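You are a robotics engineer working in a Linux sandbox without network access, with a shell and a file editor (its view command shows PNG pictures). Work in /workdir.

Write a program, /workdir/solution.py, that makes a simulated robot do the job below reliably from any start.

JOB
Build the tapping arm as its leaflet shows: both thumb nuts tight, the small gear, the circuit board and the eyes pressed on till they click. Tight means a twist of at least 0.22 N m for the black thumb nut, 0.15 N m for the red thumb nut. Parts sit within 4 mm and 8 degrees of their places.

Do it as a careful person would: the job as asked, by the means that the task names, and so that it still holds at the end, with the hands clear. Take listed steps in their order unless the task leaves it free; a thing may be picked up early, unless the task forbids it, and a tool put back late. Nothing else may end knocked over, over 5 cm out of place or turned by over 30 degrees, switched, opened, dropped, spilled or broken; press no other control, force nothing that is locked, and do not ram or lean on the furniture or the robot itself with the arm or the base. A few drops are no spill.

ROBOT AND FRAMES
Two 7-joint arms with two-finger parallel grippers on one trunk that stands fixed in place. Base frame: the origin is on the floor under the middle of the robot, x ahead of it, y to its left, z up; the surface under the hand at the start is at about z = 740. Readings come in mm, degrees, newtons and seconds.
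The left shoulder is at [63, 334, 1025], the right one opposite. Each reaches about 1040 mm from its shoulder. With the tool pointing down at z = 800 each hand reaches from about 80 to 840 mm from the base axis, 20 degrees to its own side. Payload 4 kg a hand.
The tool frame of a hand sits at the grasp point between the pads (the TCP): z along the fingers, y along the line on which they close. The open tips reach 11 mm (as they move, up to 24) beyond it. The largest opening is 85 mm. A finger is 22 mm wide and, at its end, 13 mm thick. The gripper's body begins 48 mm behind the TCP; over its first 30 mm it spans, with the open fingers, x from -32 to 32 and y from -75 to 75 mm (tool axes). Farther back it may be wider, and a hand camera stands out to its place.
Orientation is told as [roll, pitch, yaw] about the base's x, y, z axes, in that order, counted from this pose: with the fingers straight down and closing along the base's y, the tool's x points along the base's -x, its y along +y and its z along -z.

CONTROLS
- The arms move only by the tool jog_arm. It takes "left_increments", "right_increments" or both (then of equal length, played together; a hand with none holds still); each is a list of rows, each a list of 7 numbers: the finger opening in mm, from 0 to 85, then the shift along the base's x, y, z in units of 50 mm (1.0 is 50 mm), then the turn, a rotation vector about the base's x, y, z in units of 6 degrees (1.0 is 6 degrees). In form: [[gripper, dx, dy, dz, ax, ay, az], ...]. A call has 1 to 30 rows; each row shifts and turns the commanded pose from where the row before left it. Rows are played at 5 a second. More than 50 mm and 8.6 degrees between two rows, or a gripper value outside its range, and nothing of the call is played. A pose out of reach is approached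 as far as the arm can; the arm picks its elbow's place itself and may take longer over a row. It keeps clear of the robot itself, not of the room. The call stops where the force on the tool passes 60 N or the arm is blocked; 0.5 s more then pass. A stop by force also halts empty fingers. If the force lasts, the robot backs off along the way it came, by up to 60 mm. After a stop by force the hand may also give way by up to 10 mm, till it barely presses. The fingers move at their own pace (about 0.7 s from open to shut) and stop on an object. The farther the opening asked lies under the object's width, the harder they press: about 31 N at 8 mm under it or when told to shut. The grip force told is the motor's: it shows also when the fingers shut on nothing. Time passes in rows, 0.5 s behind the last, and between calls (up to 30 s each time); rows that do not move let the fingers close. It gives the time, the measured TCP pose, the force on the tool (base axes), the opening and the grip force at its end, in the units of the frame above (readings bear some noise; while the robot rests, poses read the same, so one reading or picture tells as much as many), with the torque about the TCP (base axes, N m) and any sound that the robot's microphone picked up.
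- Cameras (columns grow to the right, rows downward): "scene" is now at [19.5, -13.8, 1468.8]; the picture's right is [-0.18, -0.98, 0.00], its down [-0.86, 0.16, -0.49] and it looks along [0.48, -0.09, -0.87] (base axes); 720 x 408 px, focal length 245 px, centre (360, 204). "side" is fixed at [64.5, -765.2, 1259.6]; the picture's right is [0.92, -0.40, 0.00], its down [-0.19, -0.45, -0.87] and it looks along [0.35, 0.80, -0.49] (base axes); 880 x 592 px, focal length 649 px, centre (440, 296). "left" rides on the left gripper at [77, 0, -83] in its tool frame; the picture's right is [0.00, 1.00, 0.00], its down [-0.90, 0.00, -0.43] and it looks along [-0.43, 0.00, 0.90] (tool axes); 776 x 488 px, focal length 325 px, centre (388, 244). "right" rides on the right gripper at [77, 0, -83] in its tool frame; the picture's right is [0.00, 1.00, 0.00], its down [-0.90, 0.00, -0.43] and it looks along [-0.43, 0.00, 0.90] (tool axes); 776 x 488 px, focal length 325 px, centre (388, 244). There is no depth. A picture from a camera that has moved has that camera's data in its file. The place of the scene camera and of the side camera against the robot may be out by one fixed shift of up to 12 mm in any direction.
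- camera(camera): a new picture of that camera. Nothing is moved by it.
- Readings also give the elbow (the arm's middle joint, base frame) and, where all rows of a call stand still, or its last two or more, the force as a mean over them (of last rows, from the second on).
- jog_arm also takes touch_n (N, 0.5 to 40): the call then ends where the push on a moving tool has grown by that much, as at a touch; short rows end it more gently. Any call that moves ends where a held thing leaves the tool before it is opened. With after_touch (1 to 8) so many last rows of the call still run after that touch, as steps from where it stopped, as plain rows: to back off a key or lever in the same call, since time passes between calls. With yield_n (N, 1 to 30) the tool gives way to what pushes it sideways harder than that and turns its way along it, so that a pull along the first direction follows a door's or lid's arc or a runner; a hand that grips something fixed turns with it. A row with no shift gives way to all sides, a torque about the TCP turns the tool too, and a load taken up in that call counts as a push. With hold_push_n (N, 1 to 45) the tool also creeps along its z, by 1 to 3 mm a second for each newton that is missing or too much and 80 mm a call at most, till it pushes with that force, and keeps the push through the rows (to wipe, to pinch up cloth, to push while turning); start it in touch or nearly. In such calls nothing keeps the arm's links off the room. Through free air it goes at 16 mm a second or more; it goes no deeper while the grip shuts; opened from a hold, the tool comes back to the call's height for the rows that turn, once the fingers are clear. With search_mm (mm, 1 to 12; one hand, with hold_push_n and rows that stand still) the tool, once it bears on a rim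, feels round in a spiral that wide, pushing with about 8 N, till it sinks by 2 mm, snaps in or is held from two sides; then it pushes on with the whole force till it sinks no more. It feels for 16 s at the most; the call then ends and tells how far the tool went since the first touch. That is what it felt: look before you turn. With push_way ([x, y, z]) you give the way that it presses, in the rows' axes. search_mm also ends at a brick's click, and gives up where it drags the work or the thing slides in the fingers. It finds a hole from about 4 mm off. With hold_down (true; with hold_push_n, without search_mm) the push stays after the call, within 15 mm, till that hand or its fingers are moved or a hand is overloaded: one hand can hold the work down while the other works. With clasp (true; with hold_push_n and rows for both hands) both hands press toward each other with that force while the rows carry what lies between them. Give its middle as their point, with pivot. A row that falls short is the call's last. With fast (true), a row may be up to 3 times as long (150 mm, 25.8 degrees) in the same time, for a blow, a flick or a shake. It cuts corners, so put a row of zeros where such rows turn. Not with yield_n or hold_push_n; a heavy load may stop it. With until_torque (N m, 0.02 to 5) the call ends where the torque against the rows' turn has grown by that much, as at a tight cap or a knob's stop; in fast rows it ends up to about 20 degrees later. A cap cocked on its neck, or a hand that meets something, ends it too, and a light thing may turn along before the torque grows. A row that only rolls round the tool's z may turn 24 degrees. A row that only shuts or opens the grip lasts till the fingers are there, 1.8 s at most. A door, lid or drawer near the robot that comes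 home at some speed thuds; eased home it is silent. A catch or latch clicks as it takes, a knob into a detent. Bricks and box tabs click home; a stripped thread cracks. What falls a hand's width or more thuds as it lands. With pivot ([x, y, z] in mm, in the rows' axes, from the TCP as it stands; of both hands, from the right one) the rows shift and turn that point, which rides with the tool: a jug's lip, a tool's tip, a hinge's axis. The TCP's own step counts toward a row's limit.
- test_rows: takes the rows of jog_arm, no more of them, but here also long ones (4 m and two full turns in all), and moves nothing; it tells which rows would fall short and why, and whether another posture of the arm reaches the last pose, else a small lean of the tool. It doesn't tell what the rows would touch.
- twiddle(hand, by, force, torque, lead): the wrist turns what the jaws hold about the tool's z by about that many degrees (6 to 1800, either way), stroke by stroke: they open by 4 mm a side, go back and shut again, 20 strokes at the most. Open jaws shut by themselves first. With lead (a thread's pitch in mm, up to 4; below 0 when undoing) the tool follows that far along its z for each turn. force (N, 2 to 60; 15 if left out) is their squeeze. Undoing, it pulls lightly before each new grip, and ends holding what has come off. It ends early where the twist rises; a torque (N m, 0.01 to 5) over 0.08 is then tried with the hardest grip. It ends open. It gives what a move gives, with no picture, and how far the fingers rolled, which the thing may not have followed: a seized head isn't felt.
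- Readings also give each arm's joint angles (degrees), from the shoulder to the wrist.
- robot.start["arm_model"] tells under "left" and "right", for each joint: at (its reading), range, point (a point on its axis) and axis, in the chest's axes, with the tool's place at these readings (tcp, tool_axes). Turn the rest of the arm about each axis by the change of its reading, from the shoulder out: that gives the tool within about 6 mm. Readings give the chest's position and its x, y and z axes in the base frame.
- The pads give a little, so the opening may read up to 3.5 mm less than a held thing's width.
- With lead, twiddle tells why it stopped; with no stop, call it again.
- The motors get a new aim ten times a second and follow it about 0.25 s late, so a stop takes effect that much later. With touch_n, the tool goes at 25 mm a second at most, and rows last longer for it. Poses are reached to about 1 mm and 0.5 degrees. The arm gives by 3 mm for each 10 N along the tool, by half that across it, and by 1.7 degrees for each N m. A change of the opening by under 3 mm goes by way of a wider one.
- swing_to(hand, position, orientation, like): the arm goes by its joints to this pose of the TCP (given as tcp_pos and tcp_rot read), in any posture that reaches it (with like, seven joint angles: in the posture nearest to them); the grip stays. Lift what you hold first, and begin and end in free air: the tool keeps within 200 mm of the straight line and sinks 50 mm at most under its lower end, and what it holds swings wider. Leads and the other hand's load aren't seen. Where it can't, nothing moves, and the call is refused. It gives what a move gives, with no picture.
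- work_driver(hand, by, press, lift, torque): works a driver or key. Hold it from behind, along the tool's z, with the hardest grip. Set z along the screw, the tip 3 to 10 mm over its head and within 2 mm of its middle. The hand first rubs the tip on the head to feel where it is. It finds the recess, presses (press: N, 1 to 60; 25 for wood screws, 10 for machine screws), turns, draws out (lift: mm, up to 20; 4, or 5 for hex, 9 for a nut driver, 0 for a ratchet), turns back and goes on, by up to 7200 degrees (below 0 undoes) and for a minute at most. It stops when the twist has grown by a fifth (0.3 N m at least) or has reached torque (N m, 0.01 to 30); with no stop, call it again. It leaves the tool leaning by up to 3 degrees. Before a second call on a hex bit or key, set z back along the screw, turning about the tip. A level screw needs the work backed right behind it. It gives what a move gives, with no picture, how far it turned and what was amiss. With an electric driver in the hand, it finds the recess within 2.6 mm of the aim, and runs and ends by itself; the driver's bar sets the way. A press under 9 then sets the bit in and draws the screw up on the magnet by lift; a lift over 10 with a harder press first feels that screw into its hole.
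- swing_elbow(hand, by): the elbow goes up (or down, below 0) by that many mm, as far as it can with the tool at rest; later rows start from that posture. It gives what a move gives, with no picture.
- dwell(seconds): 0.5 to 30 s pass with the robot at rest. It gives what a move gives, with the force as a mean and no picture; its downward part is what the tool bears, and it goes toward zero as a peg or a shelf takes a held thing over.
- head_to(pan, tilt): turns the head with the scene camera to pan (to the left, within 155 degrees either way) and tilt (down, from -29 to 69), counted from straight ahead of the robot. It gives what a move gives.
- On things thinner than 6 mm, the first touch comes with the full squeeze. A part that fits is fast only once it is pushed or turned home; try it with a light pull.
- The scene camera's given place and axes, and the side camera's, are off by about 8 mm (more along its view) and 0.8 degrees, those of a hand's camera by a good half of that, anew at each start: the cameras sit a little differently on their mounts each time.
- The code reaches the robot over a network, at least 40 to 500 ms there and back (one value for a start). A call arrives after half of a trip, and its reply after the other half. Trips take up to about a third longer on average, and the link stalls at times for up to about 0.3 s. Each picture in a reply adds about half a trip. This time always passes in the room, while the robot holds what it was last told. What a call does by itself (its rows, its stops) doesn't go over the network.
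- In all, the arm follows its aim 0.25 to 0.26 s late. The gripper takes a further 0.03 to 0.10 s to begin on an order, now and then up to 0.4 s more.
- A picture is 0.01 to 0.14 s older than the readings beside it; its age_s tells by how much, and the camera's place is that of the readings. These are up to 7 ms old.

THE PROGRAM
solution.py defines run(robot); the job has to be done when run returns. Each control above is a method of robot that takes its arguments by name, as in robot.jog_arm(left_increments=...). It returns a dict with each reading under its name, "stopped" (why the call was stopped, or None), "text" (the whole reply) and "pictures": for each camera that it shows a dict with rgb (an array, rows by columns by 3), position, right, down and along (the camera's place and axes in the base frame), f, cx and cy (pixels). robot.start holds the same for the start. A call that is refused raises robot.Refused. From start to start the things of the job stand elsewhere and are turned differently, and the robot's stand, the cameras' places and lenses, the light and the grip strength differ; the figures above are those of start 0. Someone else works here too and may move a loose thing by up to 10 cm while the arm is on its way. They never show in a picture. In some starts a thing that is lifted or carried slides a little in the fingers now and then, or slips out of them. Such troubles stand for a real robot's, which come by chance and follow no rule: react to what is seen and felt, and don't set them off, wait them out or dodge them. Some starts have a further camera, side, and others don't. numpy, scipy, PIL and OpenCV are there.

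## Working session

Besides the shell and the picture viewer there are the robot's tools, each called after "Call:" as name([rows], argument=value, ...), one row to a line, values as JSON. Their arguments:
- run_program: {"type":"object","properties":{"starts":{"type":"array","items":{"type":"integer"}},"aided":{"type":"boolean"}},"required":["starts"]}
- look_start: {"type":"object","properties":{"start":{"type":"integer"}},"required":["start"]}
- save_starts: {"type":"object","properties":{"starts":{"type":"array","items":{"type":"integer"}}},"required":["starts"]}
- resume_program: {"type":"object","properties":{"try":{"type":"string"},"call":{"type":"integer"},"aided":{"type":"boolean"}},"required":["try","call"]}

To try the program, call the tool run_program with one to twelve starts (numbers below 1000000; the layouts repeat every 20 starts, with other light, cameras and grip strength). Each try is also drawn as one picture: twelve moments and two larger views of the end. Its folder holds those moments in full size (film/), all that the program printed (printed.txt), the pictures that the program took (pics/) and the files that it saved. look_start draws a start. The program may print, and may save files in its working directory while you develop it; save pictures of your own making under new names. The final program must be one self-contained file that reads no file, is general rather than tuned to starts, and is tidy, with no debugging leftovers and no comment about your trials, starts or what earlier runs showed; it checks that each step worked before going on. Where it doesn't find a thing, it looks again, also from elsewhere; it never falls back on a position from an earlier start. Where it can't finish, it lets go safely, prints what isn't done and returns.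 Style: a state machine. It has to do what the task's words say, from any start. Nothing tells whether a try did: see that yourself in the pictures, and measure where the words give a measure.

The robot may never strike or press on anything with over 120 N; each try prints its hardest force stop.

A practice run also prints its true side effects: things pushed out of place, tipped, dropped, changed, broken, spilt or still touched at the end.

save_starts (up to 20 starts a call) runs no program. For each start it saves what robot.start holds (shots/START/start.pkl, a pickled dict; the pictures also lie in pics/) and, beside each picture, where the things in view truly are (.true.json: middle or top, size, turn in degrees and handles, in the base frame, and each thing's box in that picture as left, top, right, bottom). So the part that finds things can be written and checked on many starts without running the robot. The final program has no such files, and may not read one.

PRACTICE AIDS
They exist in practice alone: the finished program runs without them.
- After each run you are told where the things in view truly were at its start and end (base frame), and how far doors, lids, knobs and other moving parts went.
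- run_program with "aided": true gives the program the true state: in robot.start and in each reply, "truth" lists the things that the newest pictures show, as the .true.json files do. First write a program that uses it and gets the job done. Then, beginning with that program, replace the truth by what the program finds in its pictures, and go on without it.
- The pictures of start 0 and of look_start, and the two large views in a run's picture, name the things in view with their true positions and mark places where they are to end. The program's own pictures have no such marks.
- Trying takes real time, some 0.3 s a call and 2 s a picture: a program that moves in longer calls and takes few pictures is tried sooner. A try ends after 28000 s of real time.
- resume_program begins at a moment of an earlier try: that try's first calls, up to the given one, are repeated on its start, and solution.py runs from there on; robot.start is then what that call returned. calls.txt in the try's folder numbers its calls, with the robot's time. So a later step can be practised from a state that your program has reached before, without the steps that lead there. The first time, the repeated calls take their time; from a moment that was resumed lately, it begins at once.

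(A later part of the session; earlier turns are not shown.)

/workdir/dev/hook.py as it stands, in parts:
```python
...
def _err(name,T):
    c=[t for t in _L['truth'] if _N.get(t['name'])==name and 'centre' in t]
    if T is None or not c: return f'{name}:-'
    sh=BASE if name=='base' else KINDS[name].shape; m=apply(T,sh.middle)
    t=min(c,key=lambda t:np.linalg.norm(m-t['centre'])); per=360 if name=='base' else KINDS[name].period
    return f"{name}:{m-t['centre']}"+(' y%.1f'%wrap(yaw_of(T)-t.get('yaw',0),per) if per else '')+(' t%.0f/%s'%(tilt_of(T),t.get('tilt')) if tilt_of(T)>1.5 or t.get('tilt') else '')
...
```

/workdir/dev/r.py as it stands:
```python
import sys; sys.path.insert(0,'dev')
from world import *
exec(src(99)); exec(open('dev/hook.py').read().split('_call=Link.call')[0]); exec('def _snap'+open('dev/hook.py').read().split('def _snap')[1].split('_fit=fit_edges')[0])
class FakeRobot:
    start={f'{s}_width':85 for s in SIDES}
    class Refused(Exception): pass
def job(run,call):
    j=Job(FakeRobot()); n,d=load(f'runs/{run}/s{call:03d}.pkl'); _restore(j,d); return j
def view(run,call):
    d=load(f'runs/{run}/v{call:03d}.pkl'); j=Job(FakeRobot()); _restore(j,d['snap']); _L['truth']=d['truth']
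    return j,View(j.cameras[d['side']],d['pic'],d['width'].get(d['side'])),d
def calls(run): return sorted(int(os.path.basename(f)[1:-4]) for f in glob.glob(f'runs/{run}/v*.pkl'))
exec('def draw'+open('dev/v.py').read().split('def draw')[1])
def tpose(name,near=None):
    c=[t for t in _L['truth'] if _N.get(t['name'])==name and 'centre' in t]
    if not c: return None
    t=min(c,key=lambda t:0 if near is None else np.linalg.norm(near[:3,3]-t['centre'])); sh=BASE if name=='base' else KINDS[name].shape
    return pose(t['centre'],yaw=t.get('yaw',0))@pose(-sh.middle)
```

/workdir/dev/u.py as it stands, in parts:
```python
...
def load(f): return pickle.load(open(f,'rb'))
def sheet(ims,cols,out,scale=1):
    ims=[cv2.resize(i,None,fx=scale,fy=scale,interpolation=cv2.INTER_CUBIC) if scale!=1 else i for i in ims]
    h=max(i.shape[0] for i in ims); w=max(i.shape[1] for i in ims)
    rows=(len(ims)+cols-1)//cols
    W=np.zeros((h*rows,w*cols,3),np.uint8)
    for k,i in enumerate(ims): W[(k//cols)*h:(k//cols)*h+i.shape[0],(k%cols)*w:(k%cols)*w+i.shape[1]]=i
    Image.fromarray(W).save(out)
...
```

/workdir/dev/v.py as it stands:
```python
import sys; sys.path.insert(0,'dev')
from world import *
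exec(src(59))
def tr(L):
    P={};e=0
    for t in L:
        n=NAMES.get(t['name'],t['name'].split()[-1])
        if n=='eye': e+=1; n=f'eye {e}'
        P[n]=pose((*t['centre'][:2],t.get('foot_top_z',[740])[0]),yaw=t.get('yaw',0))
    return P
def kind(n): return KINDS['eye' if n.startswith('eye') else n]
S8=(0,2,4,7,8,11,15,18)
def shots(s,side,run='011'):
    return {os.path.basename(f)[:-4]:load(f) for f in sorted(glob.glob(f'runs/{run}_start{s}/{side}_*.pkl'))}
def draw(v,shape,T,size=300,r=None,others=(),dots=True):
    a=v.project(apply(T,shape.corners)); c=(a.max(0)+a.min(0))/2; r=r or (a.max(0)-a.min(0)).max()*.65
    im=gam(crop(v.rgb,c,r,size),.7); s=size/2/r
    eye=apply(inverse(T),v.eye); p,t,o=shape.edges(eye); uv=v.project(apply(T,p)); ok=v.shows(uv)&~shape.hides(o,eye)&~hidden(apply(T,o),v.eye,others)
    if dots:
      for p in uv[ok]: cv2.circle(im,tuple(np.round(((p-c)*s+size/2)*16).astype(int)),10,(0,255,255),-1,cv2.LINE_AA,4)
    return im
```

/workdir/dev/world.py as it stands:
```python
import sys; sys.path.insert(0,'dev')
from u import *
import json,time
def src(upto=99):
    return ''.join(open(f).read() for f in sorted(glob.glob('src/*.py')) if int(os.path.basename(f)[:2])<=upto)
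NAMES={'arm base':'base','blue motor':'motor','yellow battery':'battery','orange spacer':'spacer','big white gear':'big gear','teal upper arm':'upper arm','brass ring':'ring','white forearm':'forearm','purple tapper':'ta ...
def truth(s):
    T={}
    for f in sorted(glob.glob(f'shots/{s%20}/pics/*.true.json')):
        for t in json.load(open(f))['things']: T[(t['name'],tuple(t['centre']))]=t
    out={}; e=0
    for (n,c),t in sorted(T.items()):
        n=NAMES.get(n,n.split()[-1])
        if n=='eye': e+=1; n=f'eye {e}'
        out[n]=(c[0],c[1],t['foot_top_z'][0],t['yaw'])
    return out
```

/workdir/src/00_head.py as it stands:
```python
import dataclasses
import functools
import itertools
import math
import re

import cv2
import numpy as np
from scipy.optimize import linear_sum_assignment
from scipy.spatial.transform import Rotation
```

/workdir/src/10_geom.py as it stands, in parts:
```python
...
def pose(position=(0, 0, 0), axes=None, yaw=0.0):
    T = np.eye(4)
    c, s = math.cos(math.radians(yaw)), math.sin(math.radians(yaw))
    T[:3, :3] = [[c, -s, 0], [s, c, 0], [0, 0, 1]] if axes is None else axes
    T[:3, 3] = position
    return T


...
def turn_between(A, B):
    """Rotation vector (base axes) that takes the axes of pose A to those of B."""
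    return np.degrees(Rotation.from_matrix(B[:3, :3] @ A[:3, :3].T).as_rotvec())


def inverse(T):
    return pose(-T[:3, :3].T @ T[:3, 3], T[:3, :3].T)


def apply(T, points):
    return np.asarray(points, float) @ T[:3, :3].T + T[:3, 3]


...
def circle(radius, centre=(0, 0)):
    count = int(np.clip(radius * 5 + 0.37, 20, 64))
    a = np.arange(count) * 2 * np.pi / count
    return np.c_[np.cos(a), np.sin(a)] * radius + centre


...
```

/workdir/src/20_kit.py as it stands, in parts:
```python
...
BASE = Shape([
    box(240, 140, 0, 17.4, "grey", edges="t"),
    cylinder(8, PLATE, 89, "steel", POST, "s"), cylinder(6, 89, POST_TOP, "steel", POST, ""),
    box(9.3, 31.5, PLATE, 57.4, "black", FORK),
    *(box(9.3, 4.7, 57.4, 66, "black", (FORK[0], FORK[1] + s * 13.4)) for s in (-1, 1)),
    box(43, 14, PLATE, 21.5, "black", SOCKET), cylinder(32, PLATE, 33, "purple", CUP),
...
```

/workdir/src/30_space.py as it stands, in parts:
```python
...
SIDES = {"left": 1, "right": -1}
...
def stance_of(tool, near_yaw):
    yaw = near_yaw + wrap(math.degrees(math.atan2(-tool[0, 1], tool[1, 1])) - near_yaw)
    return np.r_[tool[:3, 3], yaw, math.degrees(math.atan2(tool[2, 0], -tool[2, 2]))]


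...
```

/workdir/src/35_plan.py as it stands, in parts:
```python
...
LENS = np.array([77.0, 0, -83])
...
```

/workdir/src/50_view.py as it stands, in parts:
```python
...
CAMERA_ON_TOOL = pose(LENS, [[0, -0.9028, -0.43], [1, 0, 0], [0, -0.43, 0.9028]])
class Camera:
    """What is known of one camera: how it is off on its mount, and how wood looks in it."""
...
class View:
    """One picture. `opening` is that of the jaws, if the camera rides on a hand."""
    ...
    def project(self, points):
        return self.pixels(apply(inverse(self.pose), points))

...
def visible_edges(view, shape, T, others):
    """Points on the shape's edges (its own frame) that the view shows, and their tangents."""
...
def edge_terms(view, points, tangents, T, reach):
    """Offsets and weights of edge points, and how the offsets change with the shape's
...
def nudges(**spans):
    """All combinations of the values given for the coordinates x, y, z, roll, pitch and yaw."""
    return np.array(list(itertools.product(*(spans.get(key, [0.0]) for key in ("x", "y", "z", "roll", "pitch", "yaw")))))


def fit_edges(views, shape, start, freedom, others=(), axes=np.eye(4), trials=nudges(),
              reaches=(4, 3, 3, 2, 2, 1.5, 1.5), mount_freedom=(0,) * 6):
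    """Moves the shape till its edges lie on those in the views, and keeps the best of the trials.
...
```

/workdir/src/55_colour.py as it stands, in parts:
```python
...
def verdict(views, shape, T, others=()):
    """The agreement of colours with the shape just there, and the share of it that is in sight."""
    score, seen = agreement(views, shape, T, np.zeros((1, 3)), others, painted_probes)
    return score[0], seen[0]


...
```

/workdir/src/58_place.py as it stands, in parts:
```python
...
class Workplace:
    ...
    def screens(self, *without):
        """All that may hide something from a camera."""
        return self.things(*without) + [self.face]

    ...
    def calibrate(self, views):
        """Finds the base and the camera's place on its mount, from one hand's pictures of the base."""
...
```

```bash
cd /workdir && cat >> dev/r.py <<'E'
def full(v,items,scale=1.0):
    im=cv2.resize(gam(v.rgb,.7),None,fx=scale,fy=scale,interpolation=cv2.INTER_CUBIC)
    for shape,T,others in items:
        p,t=visible_edges(v,shape,T,others)
        if not len(p): continue
        o,w,_=edge_terms(v,p,t,T,1.5)
        for q,k in zip(v.project(apply(T,p)),w): cv2.circle(im,tuple(np.round(((q+.5)*scale-.5)*16).astype(int)),12,(0,255,255) if k>.4 else (255,0,0),-1,cv2.LINE_AA,4)
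    return im
E
cat > dev/t9.py <<'E'
from r import *
run='013_start13'; ims=[]
for c in (69,85):
    j,v,d=view(run,c); p=j.part; pl=j.place
    f=fit_edges([v],BASE,pl.base,(5,5,0,0,0,3),pl.screens(pl.base),trials=nudges(x=(0,-3,3),y=(0,-3,3)),reaches=(6,4,3,2,2,1.5,1.5))
    T=d['tool']['left']@j.held; print(f.support,_err('battery',T),[t for t in d['truth'] if 'batt' in t['name']])
    ims.append(full(v,[(BASE,f.pose,pl.screens(pl.base)),(p.shape,T,())],1.3))
sheet(ims,1,'dev/t.png')
E
python dev/t9.py
```

```text
Traceback (most recent call last):
  File "/workdir/dev/t9.py", line 6, in <module>
    T=d['tool']['left']@j.held; print(f.support,_err('battery',T),[t for t in d['truth'] if 'batt' in t['name']])
                                                ^^^^
NameError: name '_err' is not defined
```

```bash
cd /workdir && echo 'err=_err; L=_L; N=_N' >> dev/r.py && sed -i 's/_err(/err(/' dev/t9.py && python dev/t9.py
```

```text
0.2941326181583961 battery:[-0.7 -0.6  0.5] y0.1 [{'name': 'yellow battery', 'centre': [504.0, 1.0, 789.0], 'size': [48.0, 26.0, 19.0], 'yaw': 94.0, 'tilt': 0, 'foot_top_z': [779.0, 799.0]}]
0.3333373234083686 battery:[-5.2  0.5 -4.3] y0.1 t0/1 [{'name': 'yellow battery', 'centre': [508.0, 1.0, 793.0], 'size': [48.0, 26.0, 19.0], 'yaw': 94.0, 'tilt': 1, 'foot_top_z': [783.0, 803.0]}]
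```

View /workdir/dev/t.png

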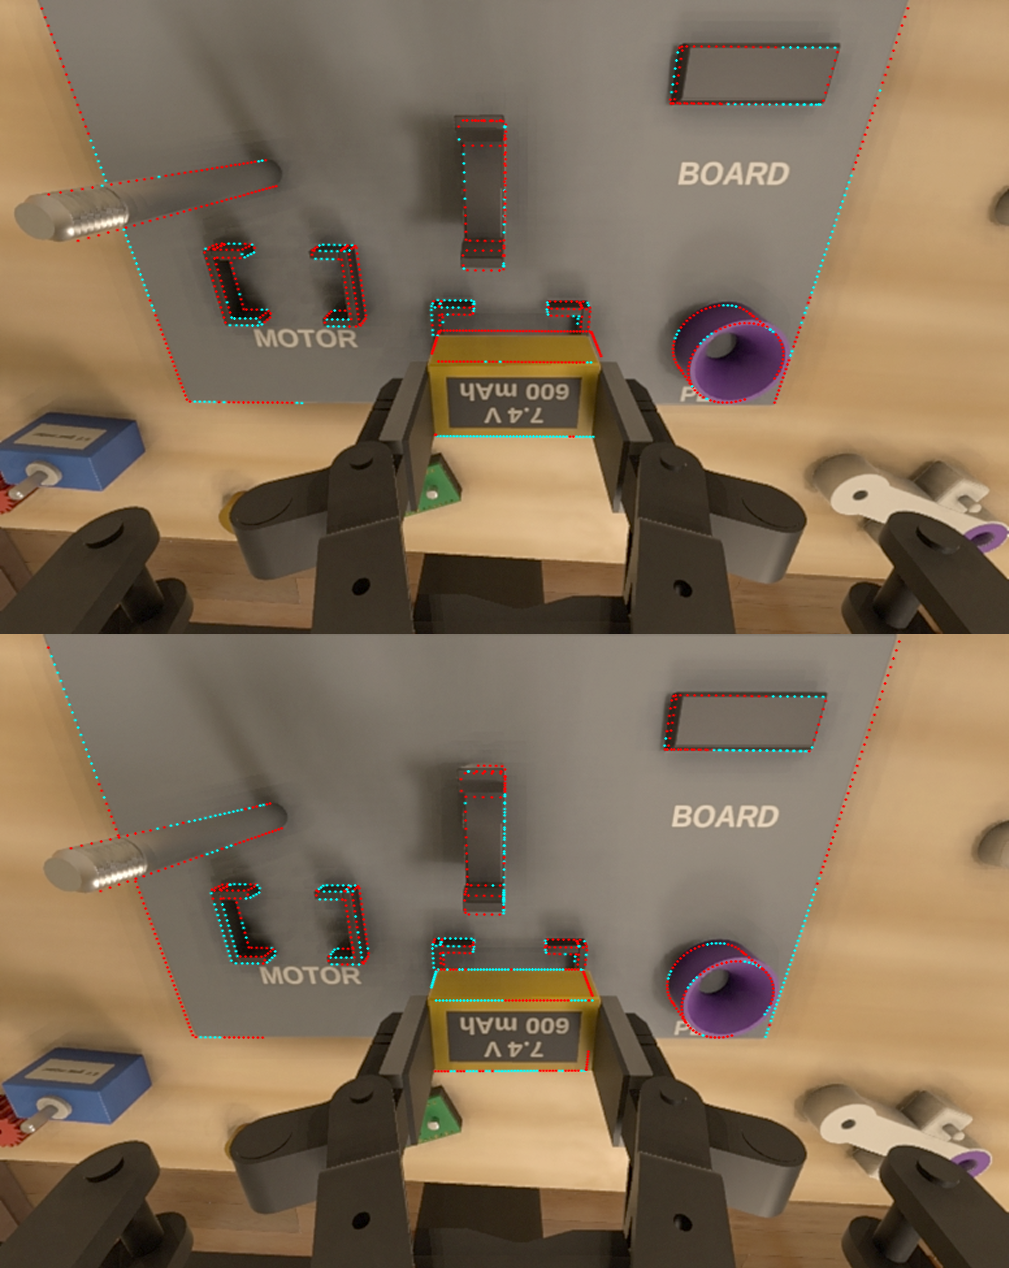

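```bash
cd /workdir && cat > dev/t10.py <<'E'
from r import *
np.set_printoptions(precision=2,suppress=True,linewidth=200)
for f in sorted(glob.glob('runs/0*_start13/*_over.pkl')+glob.glob('runs/013*/v*.pkl')):
    d=load(f)
    if 'state' in d:
        if d['state']!='align': continue
        tool=d['tool'][d['side']]; side=d['side']
    else: tool=d['tool']; side='L' if np.linalg.norm(np.array(d['pic']['position'])-apply(tool,LENS))<1 else '?'
    c=[t for t in d['truth'] if 'centre' in t and t['name'] in N and N[t['name']]!='base']
    t=min(c,key=lambda t:np.linalg.norm(tool[:3,3]-t['centre']))
    print(f[5:],side,t['name'],'tool',stance_of(tool,0),'diff',t['centre']-tool[:3,3],'local',apply(inverse(tool),t['centre']), 'lens',apply(inverse(tool),d['pic']['position']))
E
python dev/t10.py | cut -c1-200
```

```text
006_start13/battery_over.pkl ? yellow battery tool [ 503.5    0.3  804.2 -175.9    0. ] diff [ -1.5  -0.3 -21.2] local [-1.52  0.19 21.2 ] lens [ 75.11  -0.23 -83.1 ]
006_start13/big_gear_over.pkl ? big white gear tool [ 557.7   81.8  803.8 -160.7    0.2] diff [ -0.7   0.2 -11.8] local [-0.64 -0.5  11.79] lens [ 75.61  -0.59 -82.94]
006_start13/black_nut_over.pkl L black thumb nut tool [560.8  86.5 853.9  94.4  -0.2] diff [  0.2  -1.5 -15.9] local [ 1.57 -0.06 15.89] lens [ 76.87  -0.53 -83.07]
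006_start13/board_over.pkl ? green circuit board tool [594.6 -61.1 795.8  94.4  -0.2] diff [  0.4   0.1 -18.8] local [-0.   -0.37 18.8 ] lens [ 76.9    1.58 -84.07]
006_start13/eye_1_over.pkl L googly eye tool [ 545.8   -69.9   868.5  -175.96  -16.  ] diff [ -3.8  -0.1 -21.5] local [ 2.28 -0.1  21.71] lens [ 76.64   0.72 -83.46]
006_start13/eye_2_over.pkl L googly eye tool [519.7 -44.7 864.6 109.2  -0.4] diff [  1.3  -2.3 -16.6] local [ 2.72 -0.47 16.58] lens [ 77.57  -0.32 -83.14]
006_start13/forearm_over.pkl L white forearm tool [ 548.6  -41.3  854.2 -139.3    0.4] diff [-11.6  -9.7 -16.2] local [-15.23  -0.29  16.09] lens [ 76.88   0.37 -82.96]
006_start13/motor_over.pkl ? blue motor tool [ 520.5    79.    810.1  -176.19    8.2 ] diff [ -0.5   0.  -16.1] local [-2.79 -0.01 15.86] lens [ 75.27  -0.09 -83.21]
006_start13/red_nut_over.pkl L red thumb nut tool [564.  -28.4 858.6 108.7   0.1] diff [ -1.    2.4 -18.6] local [-2.63  0.08 18.6 ] lens [ 77.02   0.06 -83.07]
006_start13/ring_over.pkl ? brass ring tool [557.6  81.6 853.3  64.6   0.1] diff [  0.4   0.4 -18.3] local [-0.56 -0.16 18.3 ] lens [ 77.64   1.25 -83.47]
006_start13/small_gear_over.pkl ? small red gear tool [522.1  80.1 818.6 169.    0.1] diff [ -2.1  -0.1 -16.6] local [-2.07  0.44 16.6 ] lens [ 74.63   0.89 -83.77]
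006_start13/spacer_over.pkl ? orange spacer tool [ 557.1   81.8  805.  -175.6    0.2] diff [ -0.1   0.2 -10. ] local [-0.12 -0.19 10.  ] lens [ 75.21  -0.1  -82.34]
006_start13/tapper_over.pkl L purple tapper tool [ 507.8  -76.4  926.2 -131.    -0.4] diff [ -0.8  -0.6 -48.2] local [-0.64 -0.21 48.21] lens [ 77.14   0.54 -83.14]
006_start13/upper_arm_over.pkl L teal upper arm tool [560.2   30.3  838.   -86.33  16.  ] diff [ -0.2  -4.3 -12. ] local [-7.42 -0.5  10.36] lens [ 76.68   0.53 -82.46]
008_start13/battery_over.pkl ? yellow battery tool [ 503.3    1.6  804.  -175.7    0.1] diff [ -0.3   0.4 -20. ] local [-0.3  -0.42 20.  ] lens [ 75.08  -0.28 -83.37]
008_start13/big_gear_over.pkl ? big white gear tool [ 557.2   83.   815.7 -161.1   -0. ] diff [ -1.2   0.  -15.7] local [-1.14 -0.47 15.7 ] lens [ 75.15  -0.79 -83.11]
008_start13/black_nut_over.pkl L black thumb nut tool [556.8  82.1 851.9  93.9  -0. ] diff [  0.2  -0.1 -17.9] local [ 0.11 -0.19 17.9 ] lens [ 77.31  -0.44 -82.6 ]
008_start13/board_over.pkl ? green circuit board tool [595.3 -60.2 797.4  94.4  -0.1] diff [ -0.3   0.2 -19.4] local [-0.19  0.15 19.4 ] lens [ 76.69   1.78 -83.32]
008_start13/motor_over.pkl ? blue motor tool [ 519.7    79.4   808.4  -176.09    8.1 ] diff [  1.3   0.6 -14.4] local [-0.7  -0.48 14.45] lens [ 75.56  -0.26 -83.39]
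008_start13/ring_over.pkl ? brass ring tool [556.7  81.9 845.8  63.9  -0.2] diff [ -0.7   0.1 -20.8] local [ 0.29  0.71 20.8 ] lens [ 77.65   1.65 -83.37]
008_start13/small_gear_over.pkl ? small red gear tool [519.5  76.4 824.  168.6   0.4] diff [  1.5  -0.4 -21. ] local [ 1.4  -0.01 21.01] lens [ 75.32   0.26 -83.48]
008_start13/spacer_over.pkl ? orange spacer tool [ 557.1   81.9  805.9 -175.9   -0. ] diff [ -0.1   0.1 -23.9] local [-0.09 -0.07 23.9 ] lens [ 75.29  -0.06 -83.3 ]
008_start13/upper_arm_over.pkl L teal upper arm tool [560.    31.9  834.5  -85.95  15.8 ] diff [ 1.  -3.9 -9.5] local [-6.4   0.69  8.06] lens [ 76.95   0.66 -83.5 ]
009_start13/black_nut_over.pkl L black thumb nut tool [ 556.7   82.9  871.3 -119.5    0.2] diff [  0.3  -0.9 -19.3] local [-0.7  0.6 19.3] lens [ 76.71   0.86 -83.03]
010_start13/eye_over.pkl L googly eye tool [ 518.3  -43.9  870.9 -139.     0.2] diff [ 20.7 -25.1 -38.9] local [-0.98 32.66 38.78] lens [ 77.19   0.57 -83.13]
010_start13/forearm_over.pkl L white forearm tool [ 544.2  -42.1  872.9 -139.2   -0.1] diff [-10.2  -8.9 -15.9] local [-13.51   0.07  15.92] lens [ 77.23   0.34 -83.33]
010_start13/red_nut_over.pkl L red thumb nut tool [ 562.4  -27.4  875.4 -119.9    0.3] diff [ -0.4  -0.6 -22.4] local [-0.84  0.03 22.4 ] lens [ 76.92  -0.09 -83.  ]
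010_start13/tapper_over.pkl L purple tapper tool [505.3 -75.9 932.4 -89.8   0. ] diff [  0.7  -0.1 -49.4] local [-0.1  0.7 49.4] lens [ 76.7    0.57 -83.3 ]
013_start13/v069.pkl left yellow battery tool [ 503.6    0.4  810.7 -175.9   -0. ] diff [  0.4   0.6 -21.7] local [ 0.44 -0.49 21.7 ] lens [ 75.11  -0.52 -83.  ]
013_start13/v073.pkl left yellow battery tool [ 506.    -0.3  812.4 -176.3   -0. ] diff [  1.    0.3 -21.4] local [ 1.02 -0.16 21.4 ] lens [ 75.24  -0.03 -83.3 ]
013_start13/v077.pkl left yellow battery tool [ 506.9    0.7  813.2 -175.8   -0.6] diff [  1.1   0.3 -21.2] local [ 1.34 -0.26 21.19] lens [ 75.56  -0.16 -83.2 ]
013_start13/v081.pkl left yellow battery tool [ 507.2    0.8  813.5 -175.8   -0.6] diff [  0.8   0.2 -21.5] local [ 1.04 -0.18 21.49] lens [ 75.25  -0.08 -83.09]
013_start13/v085.pkl left yellow battery tool [ 507.1    0.9  814.2 -175.8   -0.6] diff [  0.9   0.1 -21.2] local [ 1.13 -0.07 21.19] lens [ 75.24   0.12 -82.89]
013_start13/v102.pkl left blue motor tool [ 516.4    79.9   815.2  -176.37    8.2 ] diff [  2.6   0.1 -15.2] local [ 0.41  0.12 15.42] lens [ 75.06  -0.17 -83.25]
013_start13/v124.pkl right green circuit board tool [594.6  -62.3  800.7    4.43  16.  ] diff [ -1.6   0.3 -19.7] local [-3.92  0.46 19.37] lens [ 76.42  -0.37 -83.05]
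013_start13/v145.pkl left small red gear tool [ 521.5   79.   840.  -160.8    0.1] diff [  1.5   1.  -21. ] local [ 1.71 -0.52 21.  ] lens [ 75.3   -0.86 -83.27]
013_start13/v163.pkl left orange spacer tool [554.7  82.2 882.3 168.9  -0. ] diff [  0.3  -0.2 -23.3] local [ 0.33  0.02 23.3 ] lens [ 75.29   0.34 -83.3 ]
```

```bash
cd /workdir && cat > dev/t11.py <<'E'
from r import *
import v as vv
np.set_printoptions(precision=2,suppress=True,linewidth=200)
# per-arm base estimate against truth, with base z/tilt free
for s in vv.S8:
  for side in SIDES:
    sh=vv.shots(s,side); cam=Camera(side); V=[View(cam,d['pic'],d['width']) for k,d in sh.items()]
    tb=[t for d in sh.values() for t in d['truth'] if t['name']=='arm base'][0]
    T=pose((*tb['centre'][:2],740),yaw=tb['yaw']); w=Workplace(); w.base=T; w.rough=False
    ok=w.calibrate(V); m=cam.mount.copy()
    Vb=[v for v in V if verdict([v],BASE,w.base)[1]>.5]
    f=fit_edges(Vb,BASE,w.base,(3,3,5,1,1,1),reaches=(3,2,2,1.5,1.5,1.5,1.5,1.5,1.5),mount_freedom=(4,4,8,.5,.5,.5))
    print(s,side,len(Vb),'d',(w.base[:3,3]-T[:3,3])[:2],'m',m[:3,3],'| free: sup %.2f'%f.support,f.pose[:3,3]-T[:3,3],turn_between(T,f.pose),'m',cam.mount[:3,3],'doubt z %.2f'%f.doubt[2])
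E
python dev/t11.py | cut -c1-200
```

```text
0 left 5 d [1.27 1.11] m [-2.44  5.47 -3.37] | free: sup 0.48 [1.26 1.11 0.58] [-0.04  0.14 -0.3 ] m [-2.66  5.46 -3.95] doubt z 3.31
0 right 6 d [0.08 0.1 ] m [ 1.36  0.66 -1.63] | free: sup 0.45 [ 0.12  0.09 -0.81] [-0.11 -0.03 -0.01] m [ 1.3  -0.27 -0.92] doubt z 3.60
2 left 5 d [1.29 0.75] m [-2.3  -2.75  4.89] | free: sup 0.57 [ 1.3   0.75 -0.96] [ 0.13 -0.09  0.65] m [-2.13 -3.26  5.82] doubt z 3.85
2 right 6 d [-0.03  0.1 ] m [-1.85  7.11 -1.92] | free: sup 0.56 [-0.01  0.11 -2.36] [ 0.17 -0.14  0.17] m [-1.85  6.58  0.37] doubt z 3.55
4 left 6 d [-1.11  1.19] m [-2.34 -2.03  5.89] | free: sup 0.57 [-1.1   1.18  1.58] [ 0.1  -0.03  0.06] m [-2.15 -1.62  4.41] doubt z 3.50
4 right 6 d [ 0.23 -0.16] m [ 6.66 -3.99 10.9 ] | free: sup 0.53 [ 0.26 -0.15  1.28] [ 0.14 -0.18 -0.  ] m [ 6.77 -3.39  9.81] doubt z 3.67
7 left 6 d [ 0.83 -0.52] m [-1.19  4.07 -6.21] | free: sup 0.56 [ 0.83 -0.5  -1.28] [ 0.08 -0.04  0.  ] m [-0.98  3.37 -4.98] doubt z 3.02
7 right 7 d [-0.04  0.65] m [1.97 1.21 8.44] | free: sup 0.54 [ 0.    0.65 -3.15] [ 0.1  -0.19 -0.04] m [ 2.06  0.25 11.48] doubt z 2.98
8 left 6 d [ 0.59 -0.71] m [ 1.69 -2.09  0.26] | free: sup 0.58 [ 0.58 -0.7  -2.38] [0.2  0.01 0.38] m [ 1.69 -3.23  2.49] doubt z 3.07
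8 right 5 d [0.28 0.58] m [  1.19  -0.44 -12.9 ] | free: sup 0.57 [0.28 0.58 0.33] [ 0.09 -0.05  0.19] m [  1.29  -0.01 -13.14] doubt z 3.59
11 left 5 d [ 1.56 -0.19] m [-1.21  6.91 -1.85] | free: sup 0.59 [ 1.57 -0.19 -2.33] [ 0.07 -0.08 -0.96] m [-0.75  6.14  0.41] doubt z 3.57
11 right 6 d [0.13 0.94] m [ 5.26  1.56 -1.42] | free: sup 0.53 [0.16 0.92 0.51] [ 0.09 -0.13  0.01] m [ 5.4   1.82 -1.84] doubt z 3.70
15 left 6 d [ 0.91 -0.8 ] m [ 1.57 -2.82 -3.19] | free: sup 0.46 [ 1.03 -0.95 -0.82] [-0.07 -0.09 -0.39] m [ 1.5  -3.21 -2.21] doubt z 0.18
15 right 6 d [0.4  0.28] m [-2.59  7.77 -1.24] | free: sup 0.49 [ 0.46  0.28 -0.23] [ 0.01  0.04 -0.38] m [-2.48  7.33 -0.93] doubt z 0.21
18 left 5 d [-0.68 -0.22] m [-1.4  -1.13 -5.37] | free: sup 0.50 [-0.66 -0.21  1.53] [-0.09 -0.09  0.77] m [-1.75 -0.47 -6.76] doubt z 3.39
18 right 6 d [ 0.83 -0.29] m [-5.57  2.48  3.11] | free: sup 0.46 [ 0.88 -0.3  -0.68] [-0.1  -0.12 -0.01] m [-5.25  1.77  3.7 ] doubt z 3.23
```

```bash
cd /workdir && cat > dev/t12.py <<'E'
from r import *
import v as vv
np.set_printoptions(precision=2,suppress=True,linewidth=200)
run='013_start13'
for c in calls(run)[1:36:2]:
    j,v,d=view(run,c); T=d['tool'][d['side']]@CAMERA_ON_TOOL
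    print(c,d['side'],stance_of(d['tool'][d['side']],0),v.given[:3,3]-T[:3,3],turn_between(T,v.given))
for s in vv.S8:
  for side in SIDES:
    sh=vv.shots(s,side); D=[]
    for d in sh.values():
        v=View(Camera(side),d['pic']); T=d['tool']@CAMERA_ON_TOOL; D.append(np.r_[v.given[:3,3]-T[:3,3],turn_between(T,v.given)])
    print(s,side,np.mean(D,0),np.std(D,0))
E
python dev/t12.py | cut -c1-200
```

```text
10 left [615.2  -10.4  936.8   60.31   6.2 ] [-1.19  0.04  0.57] [-0.07  0.02 -0.  ]
16 left [577.9  99.  938.6 140.1   6.3] [-1.93 -0.05  0.25] [-0.04  0.01 -0.06]
22 left [ 462.4   81.6  940.3 -139.7    6. ] [-1.39 -0.02  0.01] [-0.08  0.02  0.  ]
28 left [460.6  238.   973.5   40.26   6.  ] [-1.19  0.06 -0.39] [-0.05  0.01  0.02]
36 right [470.9  -41.7  939.1  -60.23   5.7 ] [ 0.46 -0.32  0.36] [-0.05  0.01  0.03]
42 right [ 495.9    95.6   939.2  -160.09    5.8 ] [ 0.21 -0.18  0.04] [-0.07 -0.    0.04]
48 right [ 526.9   105.7   939.3  -179.98    6.2 ] [ 0.81 -0.51  0.07] [-0.02  0.04  0.04]
54 right [ 469.   -356.3   973.8    60.13    6.1 ] [ 0.65 -0.09 -0.11] [-0.    0.02 -0.03]
62 left [ 588.   286.1  824.3 -161.3    0.3] [-1.52  0.13  0.3 ] [-0.06  0.01  0.03]
73 left [ 506.    -0.3  812.4 -176.3   -0. ] [-1.76 -0.08  0.3 ] [-0.02  0.01 -0.04]
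81 left [ 507.2    0.8  813.5 -175.8   -0.6] [-1.75 -0.05  0.11] [-0.07  0.04 -0.05]
92 left [ 503.8    1.7  843.7 -175.7   -0.7] [-1.79 -0.05 -0.15] [-0.07  0.05 -0.05]
102 left [ 516.4    79.9   815.2  -176.37    8.2 ] [-1.97  0.05 -0.03] [-0.07  0.04  0.01]
117 right [ 404.8   44.9  820.  -155.2   16. ] [ 0.58 -0.05  0.29] [-0.02 -0.01 -0.03]
133 right [598.6 -61.  839.2   4.   18.9] [ 1.02 -0.88  0.03] [-0.06  0.02 -0.03]
145 left [ 521.5   79.   840.  -160.8    0.1] [-1.88  0.25  0.27] [-0.04  0.01  0.01]
156 left [610.  233.9 832.2 105.3   0.2] [-1.78  0.15  0.13] [-0.05  0.01  0.02]
171 left [557.3   83.5  851.6  169.41  -1.4 ] [-1.72 -0.32 -0.49] [-0.05  0.05 -0.05]
0 left [ 0.92  0.87 -0.06 -0.04  0.01 -0.08] [0.28 0.22 0.12 0.03 0.02 0.02]
0 right [-0.32 -0.14 -0.04 -0.03  0.   -0.07] [0.18 0.17 0.14 0.03 0.04 0.02]
2 left [ 0.89  0.53  0.06  0.07 -0.03 -0.01] [0.22 0.18 0.19 0.04 0.02 0.03]
2 right [-0.28 -0.04 -0.14  0.06 -0.02 -0.  ] [0.28 0.33 0.12 0.03 0.03 0.01]
4 left [-1.25  1.01  0.1   0.02 -0.   -0.  ] [0.15 0.22 0.15 0.03 0.01 0.03]
4 right [ 0.18 -0.37 -0.01  0.    0.01  0.02] [0.19 0.14 0.15 0.02 0.03 0.02]
7 left [ 0.7  -0.6   0.02  0.03  0.01  0.02] [0.2  0.17 0.2  0.03 0.04 0.01]
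7 right [-0.12  0.32 -0.06  0.06 -0.    0.02] [0.12 0.17 0.17 0.03 0.03 0.02]
8 left [ 0.46 -0.95  0.18  0.05  0.06 -0.06] [0.18 0.18 0.14 0.02 0.03 0.03]
8 right [-0.04  0.3  -0.91  0.05  0.03 -0.05] [0.4  0.39 0.14 0.02 0.02 0.04]
11 left [ 1.24 -0.99 -0.34  0.04 -0.01 -0.07] [0.69 0.63 0.12 0.04 0.03 0.02]
11 right [-0.39  0.24  0.    0.03 -0.   -0.04] [0.19 0.18 0.14 0.02 0.03 0.04]
15 left [ 0.51 -0.77  0.05 -0.02  0.01  0.02] [0.18 0.08 0.17 0.02 0.04 0.04]
15 right [ 0.16  0.18 -0.41 -0.02  0.    0.04] [0.79 0.6  0.25 0.04 0.02 0.01]
18 left [-1.07 -0.03  0.14  0.04 -0.06  0.02] [0.14 0.23 0.11 0.04 0.01 0.02]
18 right [ 0.34 -0.08 -0.01  0.   -0.06  0.03] [0.09 0.25 0.15 0.01 0.04 0.04]
```

```bash
cd /workdir && cat > dev/t12.py <<'E'
from r import *
import v as vv
np.set_printoptions(precision=2,suppress=True,linewidth=200)
for s,side in((11,'left'),(15,'right'),(8,'right')):
    sh=vv.shots(s,side)
    for k,d in sh.items():
        v=View(Camera(side),d['pic']); T=d['tool']@CAMERA_ON_TOOL; print(s,k,stance_of(d['tool'],0),v.given[:3,3]-T[:3,3],turn_between(T,v.given))
for s in vv.S8:
  for side in SIDES:
    out=[]
    for mode in 0,1,2:
        sh=vv.shots(s,side); cam=Camera(side); V=[View(cam,d['pic'],d['width']) for k,d in sh.items()]
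        for v,d in zip(V,sh.values()):
            if mode==1: v.given=d['tool']@CAMERA_ON_TOOL
            if mode==2: v.given[:3,3]=apply(d['tool'],LENS)
        tb=[t for d in sh.values() for t in d['truth'] if t['name']=='arm base'][0]
        T=pose((*tb['centre'][:2],740),yaw=tb['yaw']); w=Workplace(); w.base=T; w.rough=False
        ok=w.calibrate(V); Vb=[v for v in V if verdict([v],BASE,w.base)[1]>.5]
        f=fit_edges(Vb,BASE,w.base,(3,3,0,0,0,1),reaches=(1.5,))
        out.append('%s %.2f'%((w.base[:3,3]-T[:3,3])[:2],f.support))
    print(s,side,*out)
E
python dev/t12.py | cut -c1-200
```

```text
11 left_base_120 [384.1   31.2  939.1   79.98   6.  ] [ 1.21 -1.68 -0.39] [ 0.08  0.01 -0.03]
11 left_base_180 [370.1   23.2  939.6  159.81   5.9 ] [ 1.98 -0.66 -0.48] [-0.01 -0.01 -0.04]
11 left_base_240 [ 370.3   13.4  938.5 -159.9    6. ] [ 2.23 -0.24 -0.29] [ 0.03  0.06 -0.07]
11 left_base_300 [ 375.4     5.2   938.8  -119.81    6.1 ] [ 1.66 -0.06 -0.11] [ 0.02 -0.02 -0.11]
11 left_base_60 [393.7   26.7  938.2   40.01   5.9 ] [ 0.23 -1.06 -0.28] [-0.01 -0.02 -0.07]
11 left_side_0 [316.   292.5  973.6   60.12   5.7 ] [ 0.64 -1.47 -0.34] [ 0.08 -0.03 -0.06]
11 left_side_1 [534.8  292.8  973.5   79.58   6.5 ] [ 0.73 -1.74 -0.48] [ 0.08 -0.01 -0.08]
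15 right_base_120 [627.5  -16.4  932.2  179.77  18.  ] [ 1.02  0.12 -0.13] [-0.03  0.01  0.03]
15 right_base_180 [ 664.3   -20.5   938.2  -160.19    6.3 ] [ 0.61  0.6  -0.25] [-0.08  0.01  0.04]
15 right_base_240 [ 670.1   -27.3   938.7  -119.39    5.9 ] [ 0.36  1.08 -0.58] [-0.03  0.01  0.02]
15 right_base_300 [656.5  -12.4  938.5  -20.48  -6.3 ] [-0.98  0.68 -0.65] [-0.02 -0.01  0.06]
15 right_base_60 [664.  -34.4 938.   60.2  -5.8] [-0.86 -0.55 -0.69] [ 0.03 -0.    0.03]
15 right_side_0 [ 666.8  -309.    972.3    79.81    5.8 ] [-0.18 -0.69 -0.56] [ 0.03 -0.01  0.06]
15 right_side_1 [ 792.  -276.4  951.7  160.1   29.9] [ 1.13  0.02 -0.04] [-0.03  0.04  0.05]
8 right_base_120 [403.8  -65.9  938.6  179.99   6.  ] [-0.6   0.26 -1.09] [ 0.04  0.01 -0.09]
8 right_base_180 [ 410.8   -79.3   939.5  -120.08    6.  ] [-0.5   0.2  -0.99] [ 0.07  0.04 -0.01]
8 right_base_240 [425.  -78.8 938.9 -59.9   6. ] [ 0.25 -0.25 -0.79] [ 0.05 -0.01 -0.03]
8 right_base_300 [428.2  -76.2  939.6  -40.42   5.9 ] [ 0.32 -0.19 -0.97] [ 0.02  0.04 -0.02]
8 right_base_60 [411.   -55.7  938.4  120.03   6.  ] [-0.37  0.82 -0.69] [ 0.04  0.02 -0.06]
8 right_side_0 [ 366.3  -408.5   972.9    40.18    5.7 ] [ 0.44  0.55 -1.04] [ 0.04  0.05 -0.01]
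8 right_side_1 [ 586.3 -408.2  972.9   59.9    6.1] [ 0.17  0.71 -0.81] [ 0.09  0.06 -0.1 ]
0 left [1.27 1.11] 0.48 [0.36 0.34] 0.46 [0.3  0.05] 0.48
0 right [0.08 0.1 ] 0.44 [0.39 0.41] 0.44 [0.3  0.23] 0.43
2 left [1.29 0.75] 0.56 [ 0.15 -0.08] 0.57 [0.27 0.23] 0.56
2 right [-0.03  0.1 ] 0.55 [ 0.19 -0.23] 0.55 [0.36 0.17] 0.56
4 left [-1.11  1.19] 0.56 [0.03 0.14] 0.56 [0.05 0.23] 0.57
4 right [ 0.23 -0.16] 0.52 [0.19 0.14] 0.52 [0.11 0.2 ] 0.54
7 left [ 0.83 -0.52] 0.55 [0.17 0.16] 0.54 [0.12 0.22] 0.54
7 right [-0.04  0.65] 0.53 [0.02 0.04] 0.53 [-0.    0.32] 0.52
8 left [ 0.59 -0.71] 0.57 [0.39 0.02] 0.57 [0.08 0.25] 0.55
8 right [0.28 0.58] 0.57 [ 0.46 -0.  ] 0.55 [0.36 0.24] 0.57
11 left [ 1.56 -0.19] 0.59 [0.36 0.33] 0.60 [0.37 0.42] 0.57
11 right [0.13 0.94] 0.52 [0.36 0.44] 0.52 [0.41 0.67] 0.52
15 left [ 0.91 -0.8 ] 0.44 [0.34 0.12] 0.43 [ 0.49 -0.03] 0.45
15 right [0.4  0.28] 0.48 [0.64 0.11] 0.47 [0.65 0.03] 0.48
18 left [-0.68 -0.22] 0.49 [ 0.12 -0.29] 0.49 [ 0.39 -0.13] 0.49
18 right [ 0.83 -0.29] 0.45 [ 0.18 -0.17] 0.44 [ 0.48 -0.15] 0.45
```

```bash
cd /workdir && cat dev/dims.py | head -70; cat dev/fitparts.py | head -40
```

```text
import sys; sys.path.insert(0,'dev')
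from u import *
exec(open('src/00_head.py').read()+open('src/10_geom.py').read())
class View:
    def __init__(s,p,hand):
        s.hand=hand; s.rgb=p['rgb']; R,t=camRT(p); s.given=pose(t,R); s.f=p['f']; s.c=np.array([p['cx']-.5,p['cy']-.5])
        im=cv2.GaussianBlur(s.rgb.astype(np.float32),(0,0),0.6)
        s.gx=cv2.Scharr(im,-1,1,0)/32; s.gy=cv2.Scharr(im,-1,0,1)/32
    def project(s,X,mount):
        q=apply(inverse(nudged(s.given,mount)),X); return q[...,:2]/q[...,2:]*s.f+s.c
    def search(s,uv,n,L):
        off=np.arange(-L-.5,L+.51,.5); g=(uv[:,None]+n[:,None]*off[:,None]).astype(np.float32)
        d=cv2.remap(s.gx,g,None,cv2.INTER_CUBIC)*n[:,None,:1]+cv2.remap(s.gy,g,None,cv2.INTER_CUBIC)*n[:,None,1:]
        m=np.linalg.norm(d,axis=2); mid=m[:,1:-1]
        sc=np.where((mid>=m[:,:-2])&(mid>=m[:,2:]),mid*np.exp(-.5*(off[1:-1]/(0.7*L))**2),0)
        k=sc.argmax(1)+1; i=np.arange(len(k)); a,b,c=m[i,k-1],m[i,k],m[i,k+1]
        o=off[k]+.25*np.clip((a-c)/np.minimum(a-2*b+c,-1e-6),-2,2)
        return o,np.where(sc.max(1)>0,b,0)
FING=Shape([box(24,30,-30,14,'k',(0,s*56)) for s in (-1,1)]+[box(42,130+40,-100,-22,'k')])
CAM=pose([77,0,-83],np.array([[0,1,0],[-.9028,0,-.43],[-.43,0,.9028]]).T)
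def visible(v,shape,T,mount):
    C=nudged(v.given,mount); eye=apply(inverse(T),C[:3,3]); p,t,o=shape.edges(eye)
    X=apply(T,p); uv=v.project(X,mount); tt=v.project(apply(T,p+.1*t),mount)-uv
    tool=inverse(v.given@inverse(CAM))
    ok=~shape.hides(o,eye)&(uv>4).all(1)&(uv<[771,483]).all(1)&~FING.hides(apply(tool,X),apply(tool,C[:3,3]),1)
    ok&=np.linalg.norm(tt,axis=1)>0.03
    return ok,uv,unit(tt)[:,::-1]*[1,-1]
def solve(views,build,x,free,sig={},Ls=(5,4,3,3,2,2,1.5,1.5,1.5),verbose=True):
    """build(x)->(shape,T); mounts in x as Rm0..5, Lm0..5"""
    x=dict(x); x0=dict(x); mt=lambda x,v:np.array([x[f'{v.hand}m{i}'] for i in range(6)])
    def P(x):
        sh,T=build(x); out=[]
        for v in views:
            m=mt(x,v); eye=apply(inverse(T),nudged(v.given,m)[:3,3]); out.append(v.project(apply(T,sh.edges(eye)[0]),m))
        return np.vstack(out)
    for L in Ls:
        sh,T=build(x); OK=[];N=[];O=[];W=[]
        for v in views:
            ok,uv,n=visible(v,sh,T,mt(x,v)); o,g=v.search(np.clip(uv,-50,900),n,L); OK.append(ok);N.append(n);O.append(o);W.append(np.clip((g-1.5)/5,0,1))
        ok,n,o,w=map(np.concatenate,(OK,N,O,W)); w=w*ok/(1+(o/(0.35*L))**2)**2
        p0=P(x); J=[]
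        for k in free:
            for h in (1e-3,-1e-3):
                y=dict(x); y[k]+=h; p1=P(y)
                if p1.shape==p0.shape: break
            J.append(((p1-p0)*n).sum(1)/h)
        J=np.array(J).T; pr=np.array([1/sig.get(k,30)**2 for k in free])
        H=J.T@(J*w[:,None])/.3**2+np.diag(pr); d=np.linalg.solve(H,J.T@(w*o)/.3**2-pr*np.array([x[k]-x0[k] for k in free]))
        for k,dd in zip(free,d): x[k]+=dd
    sd=np.sqrt(np.diag(np.linalg.inv(H)))
    if verbose: print('n',ok.sum(),'w %.0f'%w.sum(),'rms %.2f'%np.sqrt((w*o*o).sum()/w.sum()),' '.join(f'{k}={x[k]:.2f}' +(f'({s:.1f})' if s>.15 else '') for k,s in zip(free,sd)))
    return x
def draw(v,build,x,size=600,r=None):
    sh,T=build(x); m=np.array([x[f'{v.hand}m{i}'] for i in range(6)]); ok,uv,n=visible(v,sh,T,m)
    a=v.project(apply(T,sh.corners),m); c=(a.max(0)+a.min(0))/2; r=r or (a.max(0)-a.min(0)).max()*.55
    im=gam(crop(v.rgb,c,r,size),.6); s=size/2/r
    for p in uv[ok]: cv2.circle(im,tuple(np.round(((p-c)*s+size/2)*16).astype(int)),12,(0,255,255),-1,cv2.LINE_AA,4)
    return im[::-1,::-1]
def LV(n,run='004_start3'): return View(load(f'runs/{run}/{n}.pkl')['pic'],n[0])
from dims import *
X=pickle.load(open('dev/base_x2.pkl','rb')); M5={k:v for k,v in X.items() if k[1:2]=='m' and k[0] in 'RL'}
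M5.update(zip([f'Rm{i}' for i in range(6)],[4.33,-4.3,-2.3,-.14,-.38,-.3])); M5.update(zip([f'Lm{i}' for i in range(6)],[4.29,.46,11.6,-.19,-.42,-.08]))
M4=dict(zip([f'Rm{i}' for i in range(6)],[-2.25,-.3,2.96,-.15,-.16,.05])); M4.update(zip([f'Lm{i}' for i in range(6)],[3.2,-6.4,-11,-.07,.15,.25]))
def mk(f):
    def build(x):
        g=type('G',(),x); S,m=f(g); return Shape(S,m,step=1.0),pose([g.x,g.y,g.z],yaw=g.yaw)
    return build
P={}
P['forearm']=(lambda g:([box(g.L,g.w,0,g.h,'w',(0,0)),cylinder(g.d1,0,g.h,'w',(-g.L/2,0)),cylinder(g.d2,0,g.h,'w',(g.L/2,0)),box(g.cl,g.cw,0,g.ch,'w',(g.cx,0)),*[cylinder(g.pd,g.ch,g.ph,'w',(g.cx,s*g.py),'ts') for s in (-1,1)]],[(circle(g.r1,(-g.L/2,0)),g.h),(circle(g.r2,(g.L/2,0)),g.h),(circle(g.r3,(g.L/2,0)),g.h)]),
   dict(x=482,y=-202,yaw=-90,L=75,w=19,h=14,d1=25,d2=25,cl=17,cw=52,ch=13,cx=9,pd=4,ph=20,py=17.5,r1=3.3,r2=5.5,r3=11),['R_forearm_0','R_forearm_1','R_forearm_2'],5)
P['teal']=(lambda g:([box(g.L,g.w,0,g.h,'w',(0,0)),cylinder(g.d1,0,g.h,'w',(-g.L/2,0)),cylinder(g.d2,0,g.h,'w',(g.L/2,0)),cylinder(g.pd,g.h,g.ph,'w',(g.L/2,0),'ts')],[(circle(g.r1,(-g.L/2,0)),g.h)]),
   dict(x=414,y=-358,yaw=-96,L=110,w=20,h=12,d1=28,d2=28,pd=6,ph=38,r1=4.4),['R_teal_upper_arm_0','R_teal_upper_arm_1','R_teal_upper_arm_2'],4)
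P['eye']=(lambda g:([cylinder(g.d,0,g.h1,'w',edges='bs'),cylinder(12,g.h1,12.5,'w',edges='')],[(circle(g.r),g.h)]),dict(x=364,y=-167,yaw=0,d=17,h1=8,r=4.5,h=13.5),['R_eye_0','R_eye_1','R_eye_2'],5)
def gear(n): return lambda g:([cylinder(2*g.root,0,g.h,'w',edges='')],[(star(n,g.tip,g.root,g.ts,g.rs),g.h),(star(n,g.tip,g.root,g.ts,g.rs),0),(circle(g.r),g.h)])
P['bnut']=(gear(8),dict(x=393,y=-226,yaw=-80,tip=17,root=14,ts=.25,rs=.3,h=14,r=4),['R_bnut_0','R_bnut_1','R_bnut_2'],5)
P['rnut']=(gear(8),dict(x=421,y=-130,yaw=-42,tip=13,root=10.7,ts=.25,rs=.3,h=12,r=3),['R_rnut_0','R_rnut_1','R_rnut_2'],5)
P['tapper']=(lambda g:([cylinder(g.d,g.h1,g.h,'p'),cylinder(g.d2,g.bh,g.h1,'s',edges='s'),box(g.b,g.b,0,g.bh,'b')],[(circle(g.r),g.bh)]),dict(x=455,y=-290,yaw=-90,d=16,h1=68,h=95,d2=10,bh=38,b=40,r=6),['R_tapper_0','R_tapper_1','R_tapper_2'],5)
P['gear']=(gear(40),dict(x=242,y=39,yaw=91,tip=25.5,root=23,ts=.25,rs=.3,h=10,r=4.4),['L_big_white_gear_0','L_big_white_gear_1','L_big_white_gear_2'],4)
P['sgear']=(gear(18),dict(x=650,y=333,yaw=-15,tip=10.5,root=8.5,ts=.2,rs=.3,h=13,r=2.4),['L_sgear_0','L_sgear_1'],5)
ring=lambda g:([cylinder(g.d,0,g.h,'w')],[(circle(g.r),g.h)])
P['ring']=(ring,dict(x=439,y=129,yaw=0,d=24,h=9,r=4.4),['L_brass_ring_0','L_brass_ring_1','L_brass_ring_2'],4)
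P['spacer']=(ring,dict(x=254,y=237,yaw=0,d=21,h=29,r=4.4),['L_orange_spacer_0','L_orange_spacer_1','L_orange_spacer_2'],4)
P['battery']=(lambda g:([box(g.l,g.w,0,g.h,'y')],[(rectangle(g.ll,g.lw),g.h)]),dict(x=283,y=139,yaw=4,l=48,w=26,h=18.5,ll=40,lw=18),['L_yellow_battery_0','L_yellow_battery_1','L_yellow_battery_2'],4)
P['motor']=(lambda g:([box(g.l,g.w,0,g.h,'y'),cylinder(g.d1,g.h,g.h1,'s'),cylinder(g.d2,g.h1,g.h2,'s')],[]),dict(x=252,y=190,yaw=-16,l=40,w=20,h=27,d1=12,h1=29,d2=4.5,h2=39),['L_blue_motor_0','L_blue_motor_1','L_blue_motor_2'],4)
P['board']=(lambda g:([box(g.l,g.w,0,g.h,'y'),box(g.cl,g.cl,g.h,g.h1,'k'),*[cylinder(g.d2,g.h,g.h2,'s',(s*g.px,0)) for s in (-1,1)]],[]),dict(x=360,y=106,yaw=-100,l=50,w=26,h=9,cl=12,h1=10.5,d2=5,h2=12,px=16),['L_green_circuit_board_0','L_green_circuit_board_1','L_green_circuit_board_2'],4)
if __name__=='__main__':
  ims=[]
  for n in sys.argv[1:]:
    f,x,names,run=P[n]; x=dict(x,z=740); dims=[k for k in x if k not in('x','y','z','yaw')]; x.update(M5 if run==5 else M4)
    V=[LV(k,'005_start14' if run==5 else '004_start3') for k in names]; b=mk(f); print(n)
    m=[f'{names[0][0]}m{i}' for i in range(6)] if names[0][0]=='L' and run==4 else []
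    sg={k:(.05 if k in('ts','rs') else 1.5) for k in dims}; sg.update(zip(m,[1,1,3,.1,.1,.1])); sg['yaw']=3
    x=solve(V,b,x,['x','y','yaw']+m,sg,Ls=(6,5,4,3,3),verbose=False)
    x=solve(V,b,x,['x','y','yaw']+dims+m,sg,Ls=(5,4,4,3,3,2,2,2,1.5,1.5))
    ims+=[draw(v,b,x,300) for v in (V+V)[:3]]
  sheet(ims,6,'dev/t.png')
```

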